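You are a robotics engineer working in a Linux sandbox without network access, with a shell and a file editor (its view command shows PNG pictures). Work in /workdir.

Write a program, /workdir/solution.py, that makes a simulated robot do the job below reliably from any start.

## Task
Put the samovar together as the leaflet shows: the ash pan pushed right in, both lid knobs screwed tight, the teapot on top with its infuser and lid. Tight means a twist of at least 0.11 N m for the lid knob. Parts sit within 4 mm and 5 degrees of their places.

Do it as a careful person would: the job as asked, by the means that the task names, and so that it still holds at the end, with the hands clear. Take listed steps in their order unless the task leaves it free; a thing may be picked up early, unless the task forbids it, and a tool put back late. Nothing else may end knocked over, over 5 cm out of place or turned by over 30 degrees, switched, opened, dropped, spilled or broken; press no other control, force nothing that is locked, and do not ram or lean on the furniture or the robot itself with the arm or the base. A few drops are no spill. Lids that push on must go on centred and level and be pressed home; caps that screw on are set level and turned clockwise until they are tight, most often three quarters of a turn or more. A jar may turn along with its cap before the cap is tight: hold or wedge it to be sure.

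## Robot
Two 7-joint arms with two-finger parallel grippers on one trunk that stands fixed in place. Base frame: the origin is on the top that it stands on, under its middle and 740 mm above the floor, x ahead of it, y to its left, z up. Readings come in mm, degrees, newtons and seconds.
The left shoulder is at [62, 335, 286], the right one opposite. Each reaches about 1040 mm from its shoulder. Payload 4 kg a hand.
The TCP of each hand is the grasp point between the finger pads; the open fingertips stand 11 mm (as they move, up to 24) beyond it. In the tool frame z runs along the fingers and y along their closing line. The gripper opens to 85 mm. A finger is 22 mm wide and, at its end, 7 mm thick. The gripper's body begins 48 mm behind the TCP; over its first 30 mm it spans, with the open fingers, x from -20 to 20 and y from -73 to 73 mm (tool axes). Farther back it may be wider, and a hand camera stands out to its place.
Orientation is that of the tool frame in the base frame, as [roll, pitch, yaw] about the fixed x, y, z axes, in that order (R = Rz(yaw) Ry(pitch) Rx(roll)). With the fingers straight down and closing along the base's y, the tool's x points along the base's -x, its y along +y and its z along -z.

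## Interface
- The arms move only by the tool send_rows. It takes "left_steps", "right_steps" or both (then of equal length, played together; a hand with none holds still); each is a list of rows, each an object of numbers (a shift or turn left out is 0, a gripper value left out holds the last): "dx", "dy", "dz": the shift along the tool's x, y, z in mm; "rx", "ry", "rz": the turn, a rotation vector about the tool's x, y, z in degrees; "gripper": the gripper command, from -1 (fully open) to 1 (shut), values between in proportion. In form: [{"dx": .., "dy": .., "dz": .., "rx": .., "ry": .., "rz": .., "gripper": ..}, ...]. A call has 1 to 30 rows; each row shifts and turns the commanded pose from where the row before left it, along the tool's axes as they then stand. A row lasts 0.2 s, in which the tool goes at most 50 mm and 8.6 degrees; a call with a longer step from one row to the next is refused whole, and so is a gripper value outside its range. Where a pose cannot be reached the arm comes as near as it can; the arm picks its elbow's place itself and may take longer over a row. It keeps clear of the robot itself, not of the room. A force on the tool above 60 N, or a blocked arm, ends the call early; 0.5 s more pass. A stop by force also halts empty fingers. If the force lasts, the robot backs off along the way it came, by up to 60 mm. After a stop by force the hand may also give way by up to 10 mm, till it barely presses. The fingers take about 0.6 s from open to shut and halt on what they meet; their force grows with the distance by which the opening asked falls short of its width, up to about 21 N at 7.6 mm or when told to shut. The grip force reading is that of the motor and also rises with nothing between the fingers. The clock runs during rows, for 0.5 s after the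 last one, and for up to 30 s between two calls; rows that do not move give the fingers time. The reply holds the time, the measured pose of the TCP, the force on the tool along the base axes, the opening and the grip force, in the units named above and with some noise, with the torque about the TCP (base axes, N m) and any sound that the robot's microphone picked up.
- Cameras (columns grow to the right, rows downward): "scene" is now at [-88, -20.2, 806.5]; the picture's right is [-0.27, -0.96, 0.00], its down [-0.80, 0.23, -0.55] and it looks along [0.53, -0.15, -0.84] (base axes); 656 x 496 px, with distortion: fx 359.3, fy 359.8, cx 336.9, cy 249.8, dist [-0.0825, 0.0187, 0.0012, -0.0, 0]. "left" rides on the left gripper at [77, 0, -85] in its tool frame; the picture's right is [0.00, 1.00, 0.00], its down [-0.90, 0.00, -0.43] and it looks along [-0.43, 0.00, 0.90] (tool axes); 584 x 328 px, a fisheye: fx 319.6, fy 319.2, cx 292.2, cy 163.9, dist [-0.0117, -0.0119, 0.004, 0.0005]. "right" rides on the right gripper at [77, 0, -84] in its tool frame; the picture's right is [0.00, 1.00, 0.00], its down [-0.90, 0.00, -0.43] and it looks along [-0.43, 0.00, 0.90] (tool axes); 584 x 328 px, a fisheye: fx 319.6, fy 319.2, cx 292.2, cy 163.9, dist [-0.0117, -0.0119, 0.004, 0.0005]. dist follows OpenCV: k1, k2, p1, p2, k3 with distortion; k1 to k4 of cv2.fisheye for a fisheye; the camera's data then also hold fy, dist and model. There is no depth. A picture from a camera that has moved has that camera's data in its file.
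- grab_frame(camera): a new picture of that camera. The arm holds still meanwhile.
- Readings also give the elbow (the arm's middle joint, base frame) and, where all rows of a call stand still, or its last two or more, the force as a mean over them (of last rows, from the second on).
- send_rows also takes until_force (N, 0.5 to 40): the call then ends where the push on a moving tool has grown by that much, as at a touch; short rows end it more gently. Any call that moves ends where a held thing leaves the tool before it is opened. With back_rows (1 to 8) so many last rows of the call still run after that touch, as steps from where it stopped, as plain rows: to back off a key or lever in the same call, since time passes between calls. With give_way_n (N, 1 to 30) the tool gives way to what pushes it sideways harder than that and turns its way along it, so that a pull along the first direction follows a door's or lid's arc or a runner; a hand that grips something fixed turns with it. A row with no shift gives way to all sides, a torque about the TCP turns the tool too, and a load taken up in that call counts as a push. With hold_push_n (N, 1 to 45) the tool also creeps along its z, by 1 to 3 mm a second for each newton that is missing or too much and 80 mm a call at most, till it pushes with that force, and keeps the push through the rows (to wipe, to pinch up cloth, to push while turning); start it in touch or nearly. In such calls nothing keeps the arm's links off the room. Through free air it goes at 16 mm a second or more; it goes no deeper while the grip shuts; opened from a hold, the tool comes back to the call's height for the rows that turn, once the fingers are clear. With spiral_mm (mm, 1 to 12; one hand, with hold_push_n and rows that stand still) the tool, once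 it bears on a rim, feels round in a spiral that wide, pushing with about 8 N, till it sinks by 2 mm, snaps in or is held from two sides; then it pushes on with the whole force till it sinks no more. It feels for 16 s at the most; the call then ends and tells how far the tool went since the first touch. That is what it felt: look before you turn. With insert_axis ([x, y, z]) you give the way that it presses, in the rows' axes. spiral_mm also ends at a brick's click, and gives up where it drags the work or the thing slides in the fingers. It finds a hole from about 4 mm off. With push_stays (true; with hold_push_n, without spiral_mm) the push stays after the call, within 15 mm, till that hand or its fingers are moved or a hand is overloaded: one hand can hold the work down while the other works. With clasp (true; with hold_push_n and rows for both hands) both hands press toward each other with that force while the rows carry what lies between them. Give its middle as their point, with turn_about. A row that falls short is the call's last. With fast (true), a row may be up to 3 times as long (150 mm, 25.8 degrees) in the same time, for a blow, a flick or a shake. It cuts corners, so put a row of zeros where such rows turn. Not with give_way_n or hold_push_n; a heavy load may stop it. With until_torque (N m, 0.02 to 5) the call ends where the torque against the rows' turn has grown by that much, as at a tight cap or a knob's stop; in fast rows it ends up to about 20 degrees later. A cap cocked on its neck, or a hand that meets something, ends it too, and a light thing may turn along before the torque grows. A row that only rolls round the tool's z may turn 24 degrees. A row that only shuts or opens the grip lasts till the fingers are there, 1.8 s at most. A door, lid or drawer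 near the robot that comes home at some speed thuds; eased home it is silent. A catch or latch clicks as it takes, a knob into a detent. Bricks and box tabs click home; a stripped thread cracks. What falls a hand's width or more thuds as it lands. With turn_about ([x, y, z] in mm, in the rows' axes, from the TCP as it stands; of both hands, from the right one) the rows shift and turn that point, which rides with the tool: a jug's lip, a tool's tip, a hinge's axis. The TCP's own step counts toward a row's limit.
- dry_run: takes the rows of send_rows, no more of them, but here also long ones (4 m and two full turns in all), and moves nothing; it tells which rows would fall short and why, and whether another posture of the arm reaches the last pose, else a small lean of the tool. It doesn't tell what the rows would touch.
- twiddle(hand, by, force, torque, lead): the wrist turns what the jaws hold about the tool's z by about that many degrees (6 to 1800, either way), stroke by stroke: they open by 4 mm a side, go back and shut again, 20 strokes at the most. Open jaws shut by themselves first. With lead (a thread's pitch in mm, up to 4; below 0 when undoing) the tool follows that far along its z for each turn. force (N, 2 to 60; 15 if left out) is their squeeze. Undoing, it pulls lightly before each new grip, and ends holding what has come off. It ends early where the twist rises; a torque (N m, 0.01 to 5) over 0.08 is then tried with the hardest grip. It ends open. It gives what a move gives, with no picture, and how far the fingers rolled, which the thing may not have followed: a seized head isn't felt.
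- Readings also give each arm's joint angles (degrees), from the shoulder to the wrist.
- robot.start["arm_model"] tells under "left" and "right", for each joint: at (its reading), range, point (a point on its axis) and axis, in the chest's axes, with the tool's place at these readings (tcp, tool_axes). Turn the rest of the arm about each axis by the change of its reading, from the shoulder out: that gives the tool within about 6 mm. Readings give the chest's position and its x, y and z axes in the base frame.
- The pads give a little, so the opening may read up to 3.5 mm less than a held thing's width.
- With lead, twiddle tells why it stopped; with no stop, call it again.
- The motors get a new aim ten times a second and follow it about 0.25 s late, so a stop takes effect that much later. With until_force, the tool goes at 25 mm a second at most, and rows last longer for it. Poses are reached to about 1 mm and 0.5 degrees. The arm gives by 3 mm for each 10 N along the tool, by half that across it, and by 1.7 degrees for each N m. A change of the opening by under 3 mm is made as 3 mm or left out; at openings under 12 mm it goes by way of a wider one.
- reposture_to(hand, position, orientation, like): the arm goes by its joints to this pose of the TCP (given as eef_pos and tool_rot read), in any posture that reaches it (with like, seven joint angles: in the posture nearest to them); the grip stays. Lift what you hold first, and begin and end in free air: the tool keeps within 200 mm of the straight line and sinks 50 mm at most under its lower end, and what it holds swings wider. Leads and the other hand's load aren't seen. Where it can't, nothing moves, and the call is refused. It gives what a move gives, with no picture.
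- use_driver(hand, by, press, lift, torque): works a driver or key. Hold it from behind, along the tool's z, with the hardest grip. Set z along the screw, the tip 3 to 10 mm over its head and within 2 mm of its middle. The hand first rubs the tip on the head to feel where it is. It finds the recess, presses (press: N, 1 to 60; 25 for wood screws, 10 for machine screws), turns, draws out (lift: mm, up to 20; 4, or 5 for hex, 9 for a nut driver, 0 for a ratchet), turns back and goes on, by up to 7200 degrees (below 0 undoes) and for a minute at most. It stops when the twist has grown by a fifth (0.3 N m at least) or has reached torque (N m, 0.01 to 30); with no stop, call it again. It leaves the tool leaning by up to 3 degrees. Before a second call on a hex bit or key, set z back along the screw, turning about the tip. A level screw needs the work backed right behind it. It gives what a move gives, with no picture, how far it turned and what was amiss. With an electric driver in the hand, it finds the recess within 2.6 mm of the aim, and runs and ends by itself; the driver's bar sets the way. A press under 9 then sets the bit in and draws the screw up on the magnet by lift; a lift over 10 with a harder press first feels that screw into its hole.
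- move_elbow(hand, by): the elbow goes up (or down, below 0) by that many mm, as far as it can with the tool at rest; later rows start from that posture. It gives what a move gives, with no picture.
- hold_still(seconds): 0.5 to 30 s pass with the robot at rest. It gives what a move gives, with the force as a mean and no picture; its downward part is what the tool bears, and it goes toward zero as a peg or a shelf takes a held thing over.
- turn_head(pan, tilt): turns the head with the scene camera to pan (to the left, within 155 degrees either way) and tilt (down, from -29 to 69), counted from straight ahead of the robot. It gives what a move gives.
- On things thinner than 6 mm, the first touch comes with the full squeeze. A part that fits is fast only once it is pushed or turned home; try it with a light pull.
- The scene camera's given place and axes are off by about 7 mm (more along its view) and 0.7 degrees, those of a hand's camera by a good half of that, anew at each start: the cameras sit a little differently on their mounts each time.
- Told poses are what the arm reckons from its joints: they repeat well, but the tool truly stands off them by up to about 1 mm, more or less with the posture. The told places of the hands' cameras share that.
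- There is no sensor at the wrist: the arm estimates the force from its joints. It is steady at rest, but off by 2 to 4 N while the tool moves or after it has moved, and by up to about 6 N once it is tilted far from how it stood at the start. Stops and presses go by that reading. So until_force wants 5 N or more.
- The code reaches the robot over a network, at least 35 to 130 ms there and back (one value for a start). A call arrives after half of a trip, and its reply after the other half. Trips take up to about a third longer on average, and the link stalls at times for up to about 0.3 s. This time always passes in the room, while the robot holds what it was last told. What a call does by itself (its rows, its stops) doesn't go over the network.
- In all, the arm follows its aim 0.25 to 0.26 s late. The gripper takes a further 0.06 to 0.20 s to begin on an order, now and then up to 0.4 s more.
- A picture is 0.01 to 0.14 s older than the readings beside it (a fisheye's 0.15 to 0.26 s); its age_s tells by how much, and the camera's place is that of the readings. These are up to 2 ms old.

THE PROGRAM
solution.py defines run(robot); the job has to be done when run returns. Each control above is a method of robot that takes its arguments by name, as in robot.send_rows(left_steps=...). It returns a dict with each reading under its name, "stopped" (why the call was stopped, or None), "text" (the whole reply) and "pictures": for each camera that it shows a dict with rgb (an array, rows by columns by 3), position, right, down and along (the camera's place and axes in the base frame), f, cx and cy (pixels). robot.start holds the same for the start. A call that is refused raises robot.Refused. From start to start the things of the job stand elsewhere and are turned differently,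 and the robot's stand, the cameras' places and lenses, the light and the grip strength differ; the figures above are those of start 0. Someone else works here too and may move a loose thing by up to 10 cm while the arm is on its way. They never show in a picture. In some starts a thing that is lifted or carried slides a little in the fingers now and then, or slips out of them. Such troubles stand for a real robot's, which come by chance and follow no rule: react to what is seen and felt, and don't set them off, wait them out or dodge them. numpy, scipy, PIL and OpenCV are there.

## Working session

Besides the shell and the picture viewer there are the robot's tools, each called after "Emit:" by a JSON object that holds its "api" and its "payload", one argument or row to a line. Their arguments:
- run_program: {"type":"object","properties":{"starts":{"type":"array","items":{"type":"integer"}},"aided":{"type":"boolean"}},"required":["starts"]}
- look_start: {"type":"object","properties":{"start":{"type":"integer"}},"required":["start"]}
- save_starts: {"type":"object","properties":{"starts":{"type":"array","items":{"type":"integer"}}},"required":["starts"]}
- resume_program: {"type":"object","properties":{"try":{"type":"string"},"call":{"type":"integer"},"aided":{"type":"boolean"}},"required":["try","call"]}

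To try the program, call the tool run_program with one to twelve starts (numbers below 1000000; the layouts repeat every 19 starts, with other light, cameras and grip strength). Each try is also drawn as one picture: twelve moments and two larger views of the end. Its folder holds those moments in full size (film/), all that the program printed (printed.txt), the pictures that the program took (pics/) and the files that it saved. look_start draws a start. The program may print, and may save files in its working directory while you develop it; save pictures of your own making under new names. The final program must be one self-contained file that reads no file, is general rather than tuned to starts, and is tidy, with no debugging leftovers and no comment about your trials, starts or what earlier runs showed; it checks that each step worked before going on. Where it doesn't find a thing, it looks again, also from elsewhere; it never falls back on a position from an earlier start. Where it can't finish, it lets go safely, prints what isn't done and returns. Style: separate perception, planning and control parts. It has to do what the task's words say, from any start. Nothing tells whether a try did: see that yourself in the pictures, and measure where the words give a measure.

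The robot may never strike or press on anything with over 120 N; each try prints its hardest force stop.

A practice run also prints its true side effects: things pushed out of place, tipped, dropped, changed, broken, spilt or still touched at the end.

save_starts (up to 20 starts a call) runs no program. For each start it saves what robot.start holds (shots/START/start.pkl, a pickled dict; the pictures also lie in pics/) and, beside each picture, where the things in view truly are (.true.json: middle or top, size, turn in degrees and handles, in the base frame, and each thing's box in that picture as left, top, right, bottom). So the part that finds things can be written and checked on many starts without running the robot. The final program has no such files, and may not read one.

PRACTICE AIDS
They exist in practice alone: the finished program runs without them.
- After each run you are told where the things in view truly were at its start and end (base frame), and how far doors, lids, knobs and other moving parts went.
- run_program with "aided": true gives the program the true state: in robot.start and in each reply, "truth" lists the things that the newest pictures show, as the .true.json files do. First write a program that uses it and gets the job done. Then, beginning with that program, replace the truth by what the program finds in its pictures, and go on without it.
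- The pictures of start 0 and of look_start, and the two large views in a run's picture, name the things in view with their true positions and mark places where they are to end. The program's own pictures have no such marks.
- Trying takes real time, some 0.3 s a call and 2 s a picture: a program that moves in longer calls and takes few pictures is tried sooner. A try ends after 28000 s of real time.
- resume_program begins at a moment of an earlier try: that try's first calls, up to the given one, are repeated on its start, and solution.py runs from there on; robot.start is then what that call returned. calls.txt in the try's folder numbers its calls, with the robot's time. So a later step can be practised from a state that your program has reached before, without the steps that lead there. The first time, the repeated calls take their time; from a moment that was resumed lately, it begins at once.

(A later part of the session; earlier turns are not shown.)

```bash
cd /workdir && cat src/c_parts.py
```

```text
from b_shape import *  # DEV


def boiler_shape():
    s = Shape()
    s.box((-70, -70, 10.4), (-23.1, 70, 45.8), BRASS).box((23.1, -70, 10.4), (70, 70, 45.8), BRASS)
    s.box((-70, -70, 10.4), (70, 70, 14.4), BRASS).box((-70, -70, 38.8), (70, 70, 45.8), BRASS)
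    s.box((-23.1, -69.8, 14.4), (23.1, 69, 38.8), HOLLOW).box((-70, 69, 10.4), (70, 70, 45.8), BRASS)
    for x in (-58, -46, -34.2, 34.2, 46, 58):
        s.lathe([(4.8, 0, BLACK), (0, 0, BLACK)], (x, -70.1, 25.8), Y)
    for x, y in itertools.product((-54, 54), repeat=2):
        s.lathe([(8, 0, BLACK), (8, 10.4, BLACK)], (x, y, 0))
    s.lathe([(50.3, 45.8, COPPER), (66, 54.3, COPPER), (72.5, 72.6, COPPER), (72.7, 139, COPPER), (71.2, 160.1, COPPER),
             (68, 160.1, IRON), (68, 70, IRON), (56.1, 54.6, STEEL), (22.3, 54.6, IRON), (22.3, 180, STEEL),
             (20.1, 180, HOLLOW), (20.1, 60, HOLLOW), (0, 60, HOLLOW)])
    s.tube([(-69, 0, 72.2), (-120, 0, 72.2)], [6.9, 6.9], BRASS)
    s.lathe([(0, 59.8, BRASS), (10.8, 59.8, BRASS), (10.8, 86, BRASS), (5.9, 86, HOLLOW), (5.9, 79.7, HOLLOW),
             (0, 79.7, HOLLOW)], (-120, 0, 0))
    return s.tube([(-126, 0, 72.2), (-146.5, 0, 71.7), (-150.3, 0, 66.4), (-152.1, 0, 50.3)], [4.9] * 4, BRASS)


def pan_shape():
    s = Shape().box((-22, 0, 0.3), (22, 57.2, 2.3), BLACK).box((-19.5, 57.2, 1.6), (19.5, 62.7, 19.1), BLACK)
    for low, high in ((-22, 0), (-19.7, 57.2)), ((19.7, 0), (22, 57.2)), ((-22, 54.5), (22, 57.2)), ((-22, 0), (22, 3)):
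        s.box((*low, 0.3), (*high, 20.8), BLACK)
    return s.box((-29, -2, 0), (29, 0, 27.8), BRASS).box((-6.8, -41.7, 8.4), (6.8, -2, 21.7), BROWN)


def handle_shape():
    s = Shape().lathe([(0, 0, BRASS), (4.1, 0, BRASS), (4.8, 1.9, BRASS), (4.8, 19.8, BRASS), (8, 19.8, BRASS),
                       (8, 22.8, BRASS), (4, 22.8, BRASS), (4, 25.9, BRASS)])
    return s.box((-3.6, -14.7, 25.9), (3.6, 14.7, 46.2), BROWN)


def lid_shape():
    s = Shape().lathe([(64.6, 0, COPPER), (64.6, 5.9, COPPER), (72.2, 5.9, COPPER), (72.2, 8.8, COPPER),
                       (27.7, 15.4, COPPER), (27.7, 29.8, COPPER), (24.1, 29.8, COPPER), (24.1, 14.3, COPPER),
                       (62.6, 5.9, COPPER), (62.6, 0, COPPER), (64.6, 0, COPPER)])
    for x in (-STUD, STUD):
        s.lathe([(7, 8, BRASS), (7, 19.9, BRASS), (2.7, 19.9, BRASS), (2.7, 31.5, BRASS), (0, 31.5, BRASS)], (x, 0, 0))
    return s


def teapot_shape():
    s = Shape().lathe([(0, 0, TEAL), (24.1, 0, TEAL), (24.1, 5.4, TEAL), (32.5, 5.4, TEAL), (36.8, 14, TEAL),
                       (41, 22.7, CREAM), (41, 32.3, TEAL), (39.7, 40, TEAL), (36.4, 47.5, TEAL), (29.5, 55.6, TEAL),
                       (25.8, 59.3, TEAL), (25.8, 71.3, CREAM), (22, 71.3, ANY), (22, 10, ANY), (0, 10, ANY)])
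    s.tube([(-39, 0, 25), (-55.5, 0, 31.5), (-61, 0, 54), (-70.5, 0, 61)], [5] * 4, TEAL)
    return s.tube([(27, 0, 48.3), (55, 0, 51.8), (64.3, 0, 47.4), (67.5, 0, 35), (61.5, 0, 22.6), (35, 0, 20.2)], [4] * 6, BLACK)


def leaflet_shape():
    """The leaflet and its strut, with a margin."""
    s = Shape().box((-222, 0, -8), (222, 309, 10), CREAM, LEAFLET_FACE)
    return s.box((-222, 0, -10), (222, 272, 8), CREAM, shift(y=96.5) @ turn(X, 102))


STUD = 55.0
LEAFLET_FACE = shift(y=-96.5) @ turn(X, 62)
BLOCK = np.array([80, 22, 15.2])
TABLE_DEPTH = 860.0
SHAPES = dict(
    boiler=boiler_shape(), pan=pan_shape(), handle=handle_shape(), lid=lid_shape(), teapot=teapot_shape(),
    leaflet=leaflet_shape(),
    insert=Shape().lathe([(0, 0, IRON), (16.5, 0, IRON), (18.1, 2.8, IRON), (18.1, 90, IRON), (22.5, 90, IRON),
                          (22.5, 100.4, IRON), (21.2, 102, IRON), (15, 102, HOLLOW), (15, 5, HOLLOW), (0, 5, HOLLOW)]),
    knob=Shape().lathe([(0, 8, HOLLOW), (3.5, 8, HOLLOW), (3.5, 0, BRASS), (8.4, 0, BRASS), (8.4, 11.4, BLACK),
                        (10.8, 14.6, BLACK), (10.8, 28.4, BLACK), (8.1, 32.8, BLACK), (0, 32.8, BLACK)]),
    ring=Shape().lathe([(24.5, 0, BRASS), (28.8, 0, BRASS), (28.8, 31.9, BRASS), (25.1, 31.9, BRASS), (24.5, 0, BRASS)]),
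    infuser=Shape().lathe([(0, 0, STEEL), (17.4, 0, STEEL), (21, 5.8, STEEL), (21, 39, STEEL), (25.8, 39, STEEL),
                           (25.8, 50.5, STEEL), (19.1, 50.5, IRON), (19.1, 4, STEEL), (0, 4, STEEL)]),
    potlid=Shape().lathe([(0, 0, TEAL), (18, 0, TEAL), (18, 6, TEAL), (26, 6, TEAL), (26, 7.6, TEAL),
                          (17.2, 12, TEAL), (7.4, 13.8, BLACK), (7.4, 27.2, BLACK), (5, 30.3, BLACK), (0, 30.3, BLACK)]),
    block=Shape().box(BLOCK * (-1, -1, 0), BLOCK, WOOD).lathe(
        [(9.8, 15.2, WOOD), (9.8, 30, WOOD), (5.6, 30, BROWN), (5.6, 17, BROWN), (0, 17, BROWN)], (-56, 0, 0)),
    mast=Shape().tube([(0, 0, 0), (0, 0, 42)], [52, 52], ANY).box((-130, -27, 42), (92, 27, 102), ANY)
    .tube([(-15, 0, 100), (-160, 0, 720)], [30, 30], ANY),
    head=Shape().tube([(-110, 0, 700), (-110, 0, 900)], [90, 90], ANY),
    wall=Shape().box((-1500, 0, 0), (1500, 400, 1500), ANY),
)
for each in SHAPES.values():
    each.done()

# How often a part looks the same in one turn about its own axis.
ROUND = 24
REPEATS = dict(boiler=1, pan=1, handle=2, insert=ROUND, lid=2, knob=ROUND, ring=ROUND, teapot=1, infuser=ROUND,
               potlid=ROUND, block=1, leaflet=1)

# The materials that give a thing away.
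SIGNS = dict(boiler=[COPPER, BRASS, HOLLOW, IRON], lid=[COPPER], block=[WOOD], teapot=[TEAL], potlid=[TEAL], ring=[BRASS],
             pan=[BLACK, BROWN], insert=[IRON, HOLLOW], infuser=[IRON], knob=[BLACK, BRASS], handle=[BROWN, BRASS])

# The turns by which a thing is easily mistaken.
FLIPS = dict(boiler=(0, 90, 180, 270), teapot=(0, 180), block=(0, 180))

# The ways that a part can rest on the table, as turns about its x and y axes; the first is upright.
RESTS = dict(
    pan=[(0, 0), (187, 0), (-90, 83), (-90, -83)], handle=[(0, 0), (0, 99)], insert=[(0, 0), (0, 87), (0, 180)],
    lid=[(0, 0), (180, 0)], knob=[(0, 0), (0, 90), (0, 180)], ring=[(0, 0), (0, 90)],
    teapot=[(0, 0), (105, 0), (-105, 0), (180, 0)], infuser=[(0, 0), (0, 82), (0, 180)], potlid=[(0, 0), (0, 133)],
    boiler=[(0, 0)], block=[(0, 0)], leaflet=[(0, 0)],
)


def resting(kind, rest, x=0.0, y=0.0, yaw=0.0, floor=0.0):
    """The pose of a part that rests in that way with its middle over (x, y)."""
    R = rotation(Z, yaw) @ rotation(Y, rest[1]) @ rotation(X, rest[0])
    middle = R @ SHAPES[kind].centre
    return pose((x - middle[0], y - middle[1], floor - (SHAPES[kind].hull @ R[2]).min()), R)


def all_rests(kind):
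    """Ways to rest that are spread evenly over all that a part can take when it leans on something."""
    if REPEATS[kind] == ROUND:
        return [(0, tilt) for tilt in range(20, 161, 28)]
    return [(137.5 * i, np.degrees(np.arcsin(s))) for i, s in enumerate(np.linspace(0.97, -0.97, 40)[:40 // REPEATS[kind]])]


def lowest(kind, T):
    return apply(T, SHAPES[kind].hull)[:, 2].min()


def alike(kind, T):
    """All poses in which the part looks and works as it does at T."""
    return np.array([T @ turn(Z, 360 * i / REPEATS[kind]) for i in range(REPEATS[kind])])


def nearest_alike(kind, T, near):
    """Of the poses in which the part looks and works as it does at T, the one that is turned most like near."""
    if REPEATS[kind] == ROUND:
        return pose(T[:3, 3], swing(near[:3, 2], T[:3, 2]) @ near[:3, :3])
    return min(alike(kind, T), key=lambda each: gap(each, near)[1])


def finger_tip(opening):
    """How far the fingertips stand beyond the TCP."""
    return np.sqrt(57.0 ** 2 - (opening / 2 - 6.2) ** 2) - 33.0


# The straight edges of a pad that its hand's camera sees, from the middle of its inner face's tip.
PAD_LINES = np.array([[(-11, 0.12, -35), (-11, 0.12, -7)], [(-5, 0, 0.13), (5, 0, 0.13)],
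                      [(9.5, 1, -0.85), (9.5, 6, -0.85)], [(11, 1.8, -35), (11, 1.8, -6)],
                      [(11, 6.75, -35), (11, 6.75, -6)], [(11, 1.5, -37.22), (11, 6.5, -37.22)]])


def fingers_shape(opening):
    """What a hand's camera sees of its own gripper, in the tool's frame."""
    s, y, tip = Shape(), opening / 2, finger_tip(opening)
    for side in (1, -1):
        s.box((-11, side * y, tip - 37.5), (11, side * (y + 7), tip), BLACK)
        s.box((-9, side * (y + 7), tip - 52), (9, side * (y + 14), tip - 6), BLACK)
        s.box((-19.5, side * (y - 1), tip - 56), (19.5, side * (y + 13), tip - 38), BLACK)
        coupler = shift(0, side * (y + 17), tip - 48) @ turn(X, side * (36 - opening / 3))
        s.box((-14, -11, -45), (14, 11, 6), BLACK, coupler)
        knuckle = shift(0, side * (y + 6), tip - 45) @ turn(X, -side * np.degrees(np.arcsin((y - 6.2) / 57)))
        s.box((-20, -8, -57), (20, 8, 0), BLACK, knuckle)
    return s.done()


@dataclass(eq=False)
class Grip:
    T: np.ndarray  # the tool in the part's frame
    width: float
    lean: float  # of the tool from the part's axis
    spread: float  # the opening with which the hand comes and goes
    cost: float
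    blind: bool = False  # the hand's camera can't tell how the part lies in the fingers
    give: float = 4.0  # by how much the opening may differ from the width


def lean_cost(lean):
    return abs(lean) * (0.5 if lean > 0 else 0.8)


def grips_at(point, width, holds, headings=(0,), leans=range(-165, 181, 15)):
    """Grips across a point. Each hold says how far from the pads' tips and middles the point lies."""
    found = []
    for yaw, lean, (rank, (depth, aside)) in itertools.product(headings, leans, enumerate(holds)):
        side = np.sign(np.sin(np.radians(2 * lean)).round(6))
        if side or not aside:
            T = pose(point, rotation(Z, yaw)) @ turn(Y, 180 + lean) @ shift(aside * side, 0, depth - finger_tip(width))
            cost = 6 * rank + lean_cost(lean)
            found += [Grip(T, width, lean, width + 14, cost), Grip(T, width, lean, width + 7, cost + 20)]
    return found


def grips_by_the_ends(length):
    """Grips for a short round part that lies too close to something to be taken by its sides."""
    T = shift(z=length / 2) @ turn(X, 90) @ turn(Y, 90)
    return [Grip(T @ shift(z=depth - finger_tip(length)), length, 90, length + 10, 110) for depth in (6, 3)]


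def rough_grips(kind, T):
    """Grips from all sides about the middle of a part that lies at T. It may turn as the fingers shut."""
    found = []
    for yaw, lean, depth in itertools.product(range(0, 360, 20), (0, 20, -20, 40, -40), (5, 0)):
        tool = inverse(T) @ pose(apply(T, SHAPES[kind].centre), rotation(Z, yaw)) @ turn(Y, 180 + lean)
        across = apply(inverse(tool), SHAPES[kind].hull)[:, 1]
        width = np.ptp(across)
        if width < 78:
            tool = tool @ shift(0, across.min() + width / 2, depth - finger_tip(width))
            found.append(Grip(tool, width, lean, width + 7, width + 0.3 * abs(lean) - 3 * depth, True, max(width - 6, 4)))
    return sorted(found, key=lambda grip: grip.cost)


def pan_grips():
    """Next to the pan's front plate, the fingers can't slip far when they push."""
    near, far = (grips_at((0, y, 15), 14, [(8, 0), (5, 0)], (90, -90)) for y in (-19, -29))
    for grip in near + far:
        grip.blind = grip.T[1, 0] < -0.3
        grip.cost += 10 * grip.blind + 30 * (grip in far)
    return near + far


def handle_grips():
    """A handle that lies flat leaves room for no more than the pads' tips or corners."""
    good = grips_at((0, 0, 37), 29.3, [(8, 0), (5, 0)], leans=range(-75, 76, 15))
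    scant = grips_at((0, 0, 32), 29.3, [(3, -8)], leans=(45, -45, 60, -60, 75, -75)) + grips_at((0, 0, 35), 29.3, [(2.5, 0)], leans=(90, -90))
    return good + [replace(grip, cost=grip.cost + 12) for grip in scant]


# Grips on the boiler's rim, across from its slot.
RIM = [Grip(shift(0, 70.3, 152) @ turn(Z, yaw) @ turn(Y, 180 + lean) @ shift(z=10 - finger_tip(6)), 6, lean, 28, 0.3 * abs(lean))
       for yaw in (0, 180) for lean in (0, 25, -25, 50)]
GRIPS = dict(
    pan=pan_grips(),
    handle=handle_grips(),
    insert=grips_at((0, 0, 96), 45, [(5.5, 0), (3, 0)]),
    lid=grips_at((0, 0, 23.5), 55.3, [(5.5, 0), (3, 0), (3, 4)], range(0, 180, 15), range(-60, 61, 15)),
    knob=grips_at((0, 0, 22), 21.4, [(6, 0), (6, -5), (3, -4)]) + grips_by_the_ends(32.8),
    ring=grips_at((0, 0, 19), 57.6, [(10, 0), (6, 0)]),
    teapot=grips_at((0, 0, 66.5), 51.6, [(5, 0), (3, 0)], range(0, 360, 15), range(-60, 61, 15)),
    infuser=grips_at((0, 0, 45), 51.6, [(5, 0), (3, 0)]),
    potlid=grips_at((0, 0, 22), 14.8, [(6, 0), (3.5, 0), (3, 4)]),
)


@dataclass
class Seat:
    """Where a part belongs, in the frame of the boiler, and how it goes in."""
    name: str
    on: str
    place: tuple
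    depth: float
    way: tuple = (0, 0, -1)
    thread: float = 0.0  # how far it is screwed on after it bears
    play: float = 0.0  # how far off its carrier's middle it surely goes in


SEATS = [
    Seat("pan", "boiler", (0, -70, 15.7), 63, (0, 1, 0)),
    Seat("handle", "boiler", (-120, 0, 66.4), 20),
    Seat("insert", "boiler", (0, 0, 90.2), 90),
    Seat("lid", "boiler", (0, 0, 154.3), 22),
    Seat("knob 1", "lid", (-STUD, 0, 175.0), 12, thread=3.1),
    Seat("knob 2", "lid", (STUD, 0, 175.0), 12, thread=3.1),
    Seat("ring", "insert", (0, 0, 184.1), 7, play=1.2),
    Seat("teapot", "ring", (0, 0, 210.3), 5.7, play=0.6),
    Seat("infuser", "teapot", (0, 0, 242.9), 39, play=0.8),
    Seat("potlid", "infuser", (0, 0, 287.9), 5.5, play=0.5),
]
SEAT_OF = {seat.name: seat for seat in SEATS}
PLACES = {"boiler": np.eye(4), **{seat.name: pose(seat.place) for seat in SEATS}}


def kind_of(name):
    return name.split()[0]
```

```bash
cd /workdir && sed -n 1,330p src/i_job.py
```

```text
from h_control import *  # DEV

# ======================================================================================
# The job
# ======================================================================================

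TIGHT = 0.16  # N m
TOLERANCE = 3.2, 3.6  # how far a part may seem to sit from its place, in mm and degrees
SLACK = 2.5  # how much sooner or later than expected a part may bear on its seat
PATIENCE = 16  # steps that are spent on one part at most
ABOVE_ALL = 360.0  # a height at which the tool clears everything on the table
POKES = [(0.0, 0.0)] + [(r * np.cos(a), r * np.sin(a)) for r in (1.3, 2.6) for a in np.radians([0, 180, 60, 240, 120, 300])]
SLOT_TRIES = [(0, 0.5), (0, 4), (3, 2), (-3, 2), (0, 8), (0, -3), (3, 7), (-3, 7), (0, 12), (6, 2), (-6, 2)]  # aside and up


@dataclass
class Load:
    """A part in the fingers. Its poses are in the tool's frame."""
    name: str
    grip: Grip
    taken: np.ndarray  # as it lay when the fingers shut
    held: np.ndarray  # as it lies now


def require(stopped):
    if stopped:
        raise Trouble(stopped)


def succeeds(step, *arguments):
    """Runs a step and tells whether it went through. The arithmetic can fail on a picture that shows too little."""
    try:
        step(*arguments)
    except (Trouble, ArithmeticError, LookupError, ValueError) as trouble:
        if not isinstance(trouble, Trouble): import traceback, sys; traceback.print_exc(file=sys.stdout)  # DEV
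        print(f"Trouble: {trouble}")
        return False
    return True


class Job:
    def __init__(self, robot):
        self.rig, self.watcher = Rig(robot), Watcher()
        self.planner = Planner(self.rig.arms)
        self.hand, self.load = "left", None  # the working hand and what it holds
        self.at_rim = None  # the hand whose fingers are at the boiler's rim
        self.way_out = []  # tool poses through which the working hand gets back to free air
        self.done = set()  # the parts that were found to sit as they should

    @property
    def world(self):
        return self.watcher.world

    @property
    def undone(self):
        return [seat.name for seat in SEATS if seat.name not in self.done]

    # Getting about

    def park(self, hand):
        rig, q = self.rig, self.planner.parks[hand]
        if gap(rig.tool(hand), rig.arms[hand].tool_pose(q))[0] > 30:
            if "boiler" in self.watcher.lost and rig.tool(hand)[2, 3] < ABOVE_ALL:
                rig.feel(hand, moved(rig.aims[hand], (ABOVE_ALL - rig.tool(hand)[2, 3]) * Z), force=12)
            self.travel(q, hand)

    def make_room_for(self, hand):
        """Parks the other arm; this one too if it is in the way."""
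        if not succeeds(self.park, other(hand)):
            self.park(hand)
            self.park(other(hand))

    def park_both(self):
        self.make_room_for(self.hand)
        self.park(self.hand)

    def use(self, hand):
        self.make_room_for(hand)
        self.hand = hand

    def surroundings(self, hand):
        """The world without the part in the hand, and the balls of the hand with that part."""
        balls = hand_balls(self.rig.opening(hand))
        if not self.load or hand != self.hand:
            return self.world, balls
        return self.world.changed(**{self.load.name: None}), np.vstack([balls, load_balls(kind_of(self.load.name), self.load.held)])

    def travel(self, q, hand=None):
        rig, hand = self.rig, hand or self.hand
        world, balls = self.surroundings(hand)
        path = self.planner.route(world, hand, rig.posture(hand), q, balls, rig.posture(other(hand)))
        try:
            if path is None:
                raise Trouble(f"the {hand} arm finds no free way")
            for end in path:
                start = rig.posture(hand)
                for waypoint in np.linspace(start, end, int(np.abs(end - start).max() / 70) + 2)[1:]:
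                    require(rig.swing_to(hand, waypoint))
        except Trouble:
            rig.arms[hand].shun(q)
            raise

    def roll_to(self, angle):
        """Turns the last joint to that angle, or as far towards it as there is room."""
        rig, hand = self.rig, self.hand
        world, balls = self.surroundings(hand)
        q = np.linspace(rig.posture(hand), np.append(rig.posture(hand)[:6], angle), 40)
        room = self.planner.room(world, hand, q, balls, rig.posture(other(hand)))
        free = q[np.minimum.accumulate(room) > min(room[0] - 2, 8)]
        if abs(free[-1, 6] - q[0, 6]) > 5:
            require(rig.roll_to(hand, free[-1, 6]))

    def back_out(self):
        while self.way_out:
            self.rig.line(self.hand, self.way_out.pop())

    # Looking

    def look(self, camera=None):
        if self.load:
            self.world.things[self.load.name] = self.rig.tool(self.hand) @ self.load.held
        camera = camera or self.hand
        return self.watcher.picture(camera, self.rig.frame(camera), self.rig.bodies())

    def look_at(self, point, distance=300.0):
        """Takes a picture of a point with the empty hand that gets there best; None if there is no such hand."""
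        views = {hand: not (self.load and hand == self.hand) and self.planner.view(self.world, hand, point, distance, q)
                 for hand, q in self.rig.postures().items()}
        if not any(views.values()):
            return None
        hand = cheapest(views)
        self.make_room_for(hand)
        self.travel(views[hand].q, hand)
        return self.look(hand)

    def watch_samovar(self, hand, focus):
        """Measures the samovar with a hand's camera, again if it seems to be on the move."""
        for _ in range(3):
            before, picture = self.world.things["boiler"], self.look(hand)
            if self.load and hand == self.hand:
                self.check_load(picture)
            self.watcher.follow_samovar(picture, focus)
            if gap(before, self.world.things["boiler"])[0] < 4:
                break
            self.rig.call("hold_still", seconds=1.0)

    def find_samovar(self):
        """Finds the samovar after it has moved, first from afar and then from above."""
        self.park_both()
        from_afar = self.watcher.sight_samovar(self.look("scene"))
        picture = self.look_at(self.world.top(), 200.0)
        if not (self.watcher.sight_samovar(picture) if picture else from_afar):
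            raise Trouble("the samovar is nowhere to be seen")
        self.watcher.lost.discard("boiler")

    def get_bearings(self):
        """Finds the table, the wall and the boiler before the arms go anywhere."""
        rig, watcher = self.rig, self.watcher
        pictures = [self.look(camera) for camera in ("scene", *HANDS)]
        watcher.read_room(pictures)
        for angle in (70, -70, 0):
            if "boiler" in self.world.things and watcher.drawings > 4.5:
                break
            for hand in HANDS:
                rig.line(hand, moved(rig.aims[hand], 45 * Z))
                rig.roll_to(hand, angle)
            pictures += [self.look(camera) for camera in (*HANDS, "scene")]
            watcher.read_room(pictures)
        if "boiler" not in self.world.things:
            raise Trouble("the boiler is nowhere to be seen")
        return pictures

    def calibrate(self, hand):
        """Views the boiler from two heights and two sides, and returns the pictures."""
        rig, point = self.rig, apply(self.world.things["boiler"], (0, 0, 180))
        view = self.planner.view(self.world, hand, point, 170.0, rig.posture(hand), 100.0)
        if not view:
            return []
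        self.use(hand)
        self.travel(view.q)
        side = 1 if view.q[6] > 0 else -1
        self.roll_to(side * max(70, abs(view.q[6])))
        pictures = [self.look()]
        self.watcher.sight_boiler(pictures[0])
        self.roll_to(rig.posture(hand)[6] - 170 * side)
        pictures.append(self.look())
        self.watcher.sight_boiler(pictures[1])
        self.way_out = [rig.aims[hand]]
        require(rig.line(hand, rig.aims[hand] @ shift(z=100)))
        pictures.append(self.look())
        self.roll_to(rig.posture(hand)[6] + 170 * side)
        pictures.append(self.look())
        self.way_out = [rig.aims[hand] @ shift(z=-60)]
        self.back_out()
        self.watcher.calibrate_hand(pictures)
        return pictures

    def survey(self):
        self.watcher = watcher = Watcher()
        pictures = self.get_bearings()
        self.planner.choose_parks(self.world, self.rig.postures())
        close = []
        for hand in HANDS:
            close += self.calibrate(hand)
        self.use(other(self.hand))
        pictures.append(self.look("scene"))
        watcher.world = self.world.changed(lid=None)
        heads = [picture for picture in pictures if picture.camera == "scene"]
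        watcher.calibrate_head(heads)
        watcher.read_room(heads + close)
        watcher.review(heads[-1])
        for picture in close[0::4] + close[1::4]:
            watcher.review(picture)
        watcher.calibrate_head(heads)
        watcher.review(heads[-1])
        if watcher.drawings < 8:
            picture = self.look_at(self.world.middle("leaflet"), 330.0)
            watcher.read_room(heads + close + [picture] * bool(picture))
        self.planner.choose_parks(self.world, self.rig.postures())

    def search(self, name, looks):
        """Looks at the likeliest places that have not been searched, till the thing is found."""
        for _ in range(looks):
            spot = self.watcher.spot_to_search(name) if name in self.watcher.missing() else None
            if spot is None:
                break
            picture = self.look_at(spot)
            if picture:
                self.watcher.review(picture)
            self.watcher.give_up_on(spot)

    # Handling

    def grip_pose(self, plan):
        """The tool's pose for the planned grip on the part as it now lies."""
        name, grip = plan.name, plan.grip
        if name in self.watcher.lost:
            raise Trouble(f"the {name} has gone")
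        T = nearest_alike(kind_of(name), self.world.things[name], plan.pick.T @ inverse(grip.T)) @ grip.T
        distance, angle = gap(T, plan.pick.T)
        if distance > 20 or angle > 15 or swept_room(self.world, T[None], hand_balls(grip.spread))[0] < 0:
            raise Trouble(f"the {name} lies otherwise than planned")
        return T

    def grasp(self, plan):
        rig, watcher, hand, name, grip = self.rig, self.watcher, plan.hand, plan.name, plan.grip
        self.use(hand)
        rig.open_to(hand, grip.spread)
        self.travel(plan.pick.q)
        pictures = [self.look()]
        watcher.review(pictures[0])
        T = self.grip_pose(plan)
        self.way_out = [T @ shift(z=-HOVER)]
        require(rig.line(hand, T @ shift(z=-50)) or rig.feel(hand, T @ shift(z=-28)))
        pictures.append(self.look())
        watcher.measure(pictures, name)
        T = self.grip_pose(plan)
        require(rig.line(hand, T @ shift(z=-20)))
        if rig.feel(hand, T, near=SLACK) and gap(rig.tool(hand), T)[0] > SLACK:
            raise Trouble(f"the fingers bear on something on their way to the {name}")
        rig.open_to(hand, 0)
        if abs(rig.opening(hand) - grip.width) > grip.give:
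            rig.open_to(hand, grip.spread)
            watcher.lose(name)
            raise Trouble(f"the fingers missed the {name}")
        off = inverse(rig.tool(hand)) @ T
        held = shift(off[0, 3], 0, off[2, 3]) @ turn(Y, rotvec(off[:3, :3])[1]) @ inverse(grip.T)
        self.load, self.way_out = Load(name, grip, held, held), []
        self.world.fitted.discard(name)

    def take(self, plan):
        rig, hand = self.rig, plan.hand
        height = max(LIFT, SEAT_OF[plan.name].depth + 10) if plan.name in self.world.fitted else LIFT
        self.grasp(plan)
        self.way_out = [moved(rig.aims[hand], height * Z)]
        require(rig.line(hand, moved(rig.aims[hand], 15 * Z), 5) or rig.line(hand, self.way_out[0]))
        self.way_out = []

    def check_load(self, picture):
        """Finds out whether the part is still in the fingers, and how it lies there."""
        load, tool = self.load, self.rig.tool(self.hand)
        if self.rig.opening(self.hand) < 5:
            raise Trouble(f"the {load.name} slipped out")
        if not load.grip.blind:
            held = self.watcher.in_fingers(picture, load.name, tool, load.held)
            load.held = held if max(gap(held, load.taken)) > 2 else load.taken
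            self.world.things[load.name] = tool @ load.held

    def tool_for(self, goal):
        """The tool's pose, near its present one, that brings the part in the fingers to a goal."""
        load = self.load
        return nearest_alike(kind_of(load.name), goal, self.rig.tool(self.hand) @ load.held) @ inverse(load.held)

    def let_go(self):
        """Opens the fingers and backs off; returns two pictures of the part."""
        rig, hand, load = self.rig, self.hand, self.load
        self.world.things[load.name] = rig.tool(hand) @ load.held
        self.load, self.way_out = None, [rig.tool(hand) @ shift(z=-HOVER)]
        rig.open_to(hand, load.grip.spread)
        require(rig.line(hand, rig.aims[hand] @ shift(z=-28), 10))
        pictures = [self.look()]
        self.back_out()
        return pictures + [self.look()]

    def put_down(self, stance):
        """Sets the part in the fingers down on the table."""
        rig, hand, load = self.rig, self.hand, self.load
        goal = stance.T @ inverse(load.grip.T)
        self.travel(stance.q)
        self.check_load(self.look())
        T = self.tool_for(goal)
        self.way_out = [moved(T, LIFT * Z)]
        require(rig.line(hand, moved(T, 10 * Z)))
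        rig.feel(hand, moved(T, -6 * Z), 1.5, 6, 10)
        pictures = self.let_go()
        self.world.things[load.name] = pose([*self.world.things[load.name][:2, 3], goal[2, 3]], goal[:3, :3])
        self.watcher.fallen.add(kind_of(load.name))
        self.watcher.measure(pictures, load.name)

    def aim_at(self, seat):
        """Looks at the part in the fingers and at its seat; returns the tool's pose that seats it."""
        mouth = seat.place - np.multiply(seat.way, seat.depth * (seat.way[2] < 0))
        self.watch_samovar(self.hand, apply(self.world.things["boiler"], mouth))
        return self.tool_for(self.world.goal(seat))

    def insert(self, seat, T):
        """Feels the part into its seat, trying a little aside when it bears too soon."""
        rig, hand = self.rig, self.hand
        for dx, dy in POKES:
            aim = moved(T, (dx, dy, 0))
```

```bash
cd /workdir && sed -n 330,605p src/i_job.py
```

```text
            aim = moved(T, (dx, dy, 0))
            stages = [(seat.depth + 3, 4)] + [(seat.depth - 6, 1.5), (4, 4.5)] * (seat.depth > 15) + [(seat.thread - 6, 1.5)]
            any(rig.feel(hand, moved(aim, height * Z), step, 6, seat.thread + SLACK - height) for height, step in stages)
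            short = rig.tool(hand)[2, 3] - T[2, 3] - seat.thread
            if abs(short) < SLACK:
                return
            require(rig.line(hand, moved(rig.aims[hand], max(3, seat.depth + 3 - seat.thread - short) * Z), 10))
            if short < 0:
                break
        self.done.discard(seat.on)
        raise Trouble(f"the {seat.name} does not find its seat")

    def screw_on(self, seat, least=0.0):
        """Screws the knob tight, which takes that many degrees at least."""
        rig, hand, rolled, stopped = self.rig, self.hand, 0.0, None
        while not stopped and rolled < 3000:
            stopped = rig.twiddle(hand, by=1200, torque=TIGHT, lead=1.0, force=20)
            rolled += max(rig.reading["fingers rolled"], 30)
        if "torque asked for" not in (stopped or ""):
            raise Trouble(f"the knob does not get tight: {stopped}")
        if rolled < least:
            rig.twiddle(hand, by=-rolled - 200, lead=-1.0, force=40)
            rig.open_to(hand, 0)
            self.back_out()
            raise Trouble("the knob binds")
        self.straighten_lid(seat)

    def straighten_lid(self, seat):
        """Turns back the lid that has come along with a knob, by shutting the fingers where that knob belongs."""
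        rig, hand, world = self.rig, self.hand, self.world
        boiler, tool = world.things["boiler"], rig.tool(hand)
        around = unit(np.cross(Z, boiler[:3, :3] @ seat.place))
        roll = (heading(tool[:3, 1]) - heading(around)) % 180 - 180 * (rig.posture(hand)[6] * rig.arms[hand].clockwise > 0)
        T = moved(tool @ turn(Z, roll), (apply(boiler, seat.place) - tool[:3, 3]) * (1, 1, 0))
        rig.open_to(hand, self.load.grip.spread)
        require(rig.line(hand, moved(T, around)))
        rig.open_to(hand, 0)
        rig.line(hand, T)
        world.things.update({name: boiler @ PLACES[name] for name in world.fitted if kind_of(name) in ("lid", "knob")})

    def hold_rim(self, hand, stance):
        rig = self.rig
        rig.open_to(hand, RIM[0].spread)
        self.travel(stance.q, hand)
        self.watch_samovar(hand, stance.T[:3, 3])
        T = self.world.things["boiler"] @ stance.on_boiler
        if gap(T, stance.T)[0] > 20:
            raise Trouble("the samovar stands elsewhere")
        self.at_rim = hand
        require(rig.line(hand, T @ shift(z=-45)) or rig.feel(hand, T))
        rig.open_to(hand, 0)
        if abs(rig.opening(hand) - RIM[0].width) > 4:
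            raise Trouble("the fingers missed the boiler's rim")
        self.watcher.follow_turn(self.look(hand), apply(T, (0, 0, 15)))

    def release_rim(self):
        hand, self.at_rim = self.at_rim, None
        if hand:
            self.rig.open_to(hand, RIM[0].spread)
            self.rig.line(hand, self.rig.aims[hand] @ shift(z=-HOVER))

    def shunt(self, hand, stance, course):
        """Slides the boiler over the table by its rim."""
        self.use(hand)
        self.hold_rim(hand, stance)
        start = self.world.things["boiler"]
        any(self.rig.line(hand, start @ inverse(course[0]) @ T @ stance.on_boiler, 4, until_force=20) for T in course[1:])
        self.world.things["boiler"] = upright(self.rig.tool(hand) @ inverse(stance.on_boiler), 0.0)
        self.release_rim()
        self.watcher.lose("boiler")

    def enter_slot(self, seat, T):
        """Feels the pan's nose into the slot, trying round about when it bears on the front; returns the aim that fitted."""
        rig, hand, (across, way) = self.rig, self.hand, self.world.goal(seat)[:3, :2].T
        for aside, lift in SLOT_TRIES:
            aim = moved(T, aside * across)
            require(rig.line(hand, moved(aim, lift * Z - (seat.depth + 4) * way), 5))
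            rig.line(hand, moved(aim, lift * Z - (seat.depth - 9) * way), 1.5, until_force=5)
            if seat.depth - (aim - rig.tool(hand))[:3, 3] @ way > 3.2:
                return aim
            require(rig.line(hand, moved(rig.aims[hand], -6 * way), 5))
        self.watcher.lose("boiler")
        raise Trouble("the pan does not find its slot")

    def push_pan(self, seat, T):
        """Pushes the pan towards the tool pose T till it stops."""
        rig, hand, way = self.rig, self.hand, self.world.goal(seat)[:3, 1]
        rim = rig.tool(self.at_rim)
        stages = [(45, 2.5, 30), (25, 4, 15), (6, 4, 12), (-25, 1.5, 8)]
        stages = [stage for stage in stages if (T - rig.aims[hand])[:3, 3] @ way > stage[0] + 5]
        for i, (short, step, force) in enumerate(stages):
            home = moved(T, (rig.tool(self.at_rim) - rim)[:3, 3] @ way * way)
            if rig.line(hand, moved(home, -short * way), step, until_force=force if i else 26):
                break
        self.world.things["boiler"] = moved(self.world.things["boiler"], (rig.tool(self.at_rim) - rim)[:3, 3] @ way * way)
        rig.line(hand, rig.tool(hand))
        if (self.tool_for(self.world.goal(seat)) - rig.tool(hand))[:3, 3] @ way > TOLERANCE[0]:
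            raise Trouble("the pan sticks")

    def fit_pan(self, stance, seat):
        """Pushes the pan into its slot while the other hand holds the boiler."""
        rig, hand = self.rig, self.hand
        self.hold_rim(other(hand), stance.brace)
        self.way_out.append(moved(self.tool_for(self.world.goal(seat)), -(seat.depth + 10) * self.world.goal(seat)[:3, 1]))
        require(rig.line(hand, self.way_out[-1], 10))
        self.push_pan(seat, self.enter_slot(seat, self.aim_at(seat)))

    def lower_in(self, T, seat):
        """Lowers a part on to its seat; a knob is screwed tight there."""
        rig, hand = self.rig, self.hand
        if seat.thread:
            if angle_between(T[:3, 2], -Z) > 3:
                raise Trouble("the knob has tilted in the fingers")
            require(rig.line(hand, moved(T, (seat.depth + 15) * Z)))
            self.roll_to(-150 * rig.arms[hand].clockwise)
            T = self.tool_for(self.world.goal(seat))
        require(rig.feel(hand, moved(T, (seat.depth + 6) * Z)))
        self.insert(seat, self.aim_at(seat))
        if seat.thread:
            self.screw_on(seat, 500)

    def fit_in(self, stance, seat):
        self.travel(stance.q)
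        self.way_out = [self.rig.aims[self.hand]]
        T = self.aim_at(seat)
        if gap(T, stance.T)[0] > 40:
            raise Trouble("the samovar stands elsewhere")
        if seat.name == "pan":
            self.fit_pan(stance, seat)
        else:
            self.lower_in(T, seat)
        self.confirm(seat, self.let_go())

    def drive_home(self, seat):
        """Takes hold of the pan or a knob where it sits, and pushes or screws it on."""
        plan = self.planner.transfer(self.world, seat.name, self.world.goal(seat), seat, self.rig.postures(), {}, set())
        if not plan:
            raise Trouble(f"the {seat.name} is out of reach")
        self.grasp(plan)
        if seat.thread:
            self.screw_on(seat)
        else:
            self.hold_rim(other(plan.hand), plan.place.brace)
            self.push_pan(seat, moved(self.rig.aims[plan.hand], -self.world.offset(seat)[1, 3] * self.world.goal(seat)[:3, 1]))
        self.confirm(seat, self.let_go())

    def sits_right(self, seat, pictures):
        """Measures a part at its seat, and tells whether it and the part that carries it are in their places."""
        self.world.fitted.discard(seat.name)
        try:
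            self.watcher.follow_samovar(pictures[-1], self.world.goal(seat)[:3, 3])
        finally:
            self.world.fitted.add(seat.name)
        self.watcher.measure(pictures, seat.name)
        seats = [seat, SEAT_OF["lid"]] if seat.thread else [seat]
        return all(np.less(gap(self.world.offset(each), np.eye(4)), TOLERANCE).all() for each in seats)

    def confirm(self, seat, pictures):
        self.release_rim()
        if not self.sits_right(seat, pictures):
            raise Trouble(f"the {seat.name} does not sit right")
        self.done.add(seat.name)

    def note_drop(self):
        """Notes that the part has left the fingers: into its seat, or else to somewhere on the table."""
        name, world, self.load = self.load.name, self.world, None
        seat, place = SEAT_OF[name], world.things[name][:2, 3]
        miss = np.linalg.norm(world.goal(seat)[:2, 3] - place) if seat.on in world.samovar() else np.inf
        if miss < 130:
            self.done.discard(seat.on)
        if miss < 15:
            world.things[name] = upright(world.things[name], seat.place[2])
            world.fitted.add(name)
        else:
            world.things[name] = resting(kind_of(name), (0, 0), *place)
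            self.watcher.lose(name)

    def recover(self):
        """Gets the hands back to free air and empties them."""
        rig, hand, load = self.rig, self.hand, self.load
        if load:
            self.world.things[load.name] = rig.tool(hand) @ load.held
            if self.world.is_fast(SEAT_OF[load.name]):
                self.world.fitted.add(load.name)
                self.let_go()
            elif rig.opening(hand) < 5:
                self.note_drop()
        self.back_out()
        self.release_rim()
        if "boiler" in self.watcher.lost:
            self.find_samovar()
        if self.load:
            self.use(hand)
            load.grip = replace(load.grip, T=inverse(load.held))
            stance = self.planner.set_down(self.world, load.name, hand, load.grip, rig.posture(hand))
            if not stance:
                raise Trouble(f"there is no place to put the {load.name} down")
            self.put_down(stance)
            self.watcher.doubt(load.name)

    def locate(self, name):
        """Makes sure that it is known where the things on the table lie, this part above all."""
        watcher = self.watcher
        watcher.review(self.look("scene"))
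        for each in watcher.missing():
            self.search(each, 12 if each == name else 2)
        if name in watcher.missing():
            watcher.lose(name)
            raise Trouble(f"the {name} is nowhere to be seen")

    def look_twice_at(self, point):
        """Takes two close pictures of a point from different sides."""
        picture = self.look_at(point, 100.0)
        if not picture:
            raise Trouble("no camera gets close enough")
        self.hand = picture.camera
        angle = self.rig.posture(self.hand)[6]
        self.roll_to(angle - np.copysign(110, angle))
        return [picture, self.look()]

    def bring(self, seat):
        """Brings a part to its seat, or makes that easier."""
        question, well_seen = (self.world, seat, self.rig.postures()), self.watcher.grain[seat.name] < 0.8
        if seat.name == "pan" and not self.planner.seat_is_free(self.world, seat, 88) and (shunt := self.planner.shunt(*question, 72)):
            self.shunt(*shunt)
        elif plan := self.planner.next_transfer(*question) or self.planner.make_way(*question) or (well_seen and self.planner.pluck(*question)):
            self.take(plan)
            if plan.seated:
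                self.fit_in(plan.place, seat)
            else:
                self.put_down(plan.place)
        else:
            for picture in self.look_twice_at(self.world.middle(seat.name)):
                self.watcher.review(picture)
            raise Trouble(f"there is no way to bring the {seat.name} to its seat")

    def advance(self, seat):
        """Does one step towards getting a part on its seat."""
        name = seat.name
        if name in self.world.fitted:
            right = self.sits_right(seat, self.look_twice_at(apply(self.world.things[name], GRIPS[kind_of(name)][0].T[:3, 3])))
            if self.world.is_fast(seat):
                self.drive_home(seat)
            elif right:
                self.done.add(name)
        if name not in self.done:
            self.locate(name)
            self.bring(seat)

    def assemble(self):
        tries = Counter()
        if any(succeeds(self.survey) for _ in range(3)):
            while self.undone and tries[self.undone[0]] < PATIENCE:
                tries[self.undone[0]] += 1
                if succeeds(self.recover):
                    succeeds(self.advance, SEAT_OF[self.undone[0]])

    def lay_off(self):
        """Lowers the part in the fingers on to whatever is under it, and lets go."""
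        rig, hand = self.rig, self.hand
        rig.feel(hand, moved(rig.aims[hand], -rig.tool(hand)[2, 3] * Z), force=6)
        self.let_go()

    def retire(self):
        """Empties the hands and gets them clear."""
        if not succeeds(self.recover) and self.load:
            succeeds(self.lay_off)
        if self.planner.parks:
            succeeds(self.park_both)


def run(robot):
    job = Job(robot)
    job.assemble()
    job.retire()
    print("Not done: " + ", ".join(job.undone) if job.undone else "The samovar is assembled.")
```

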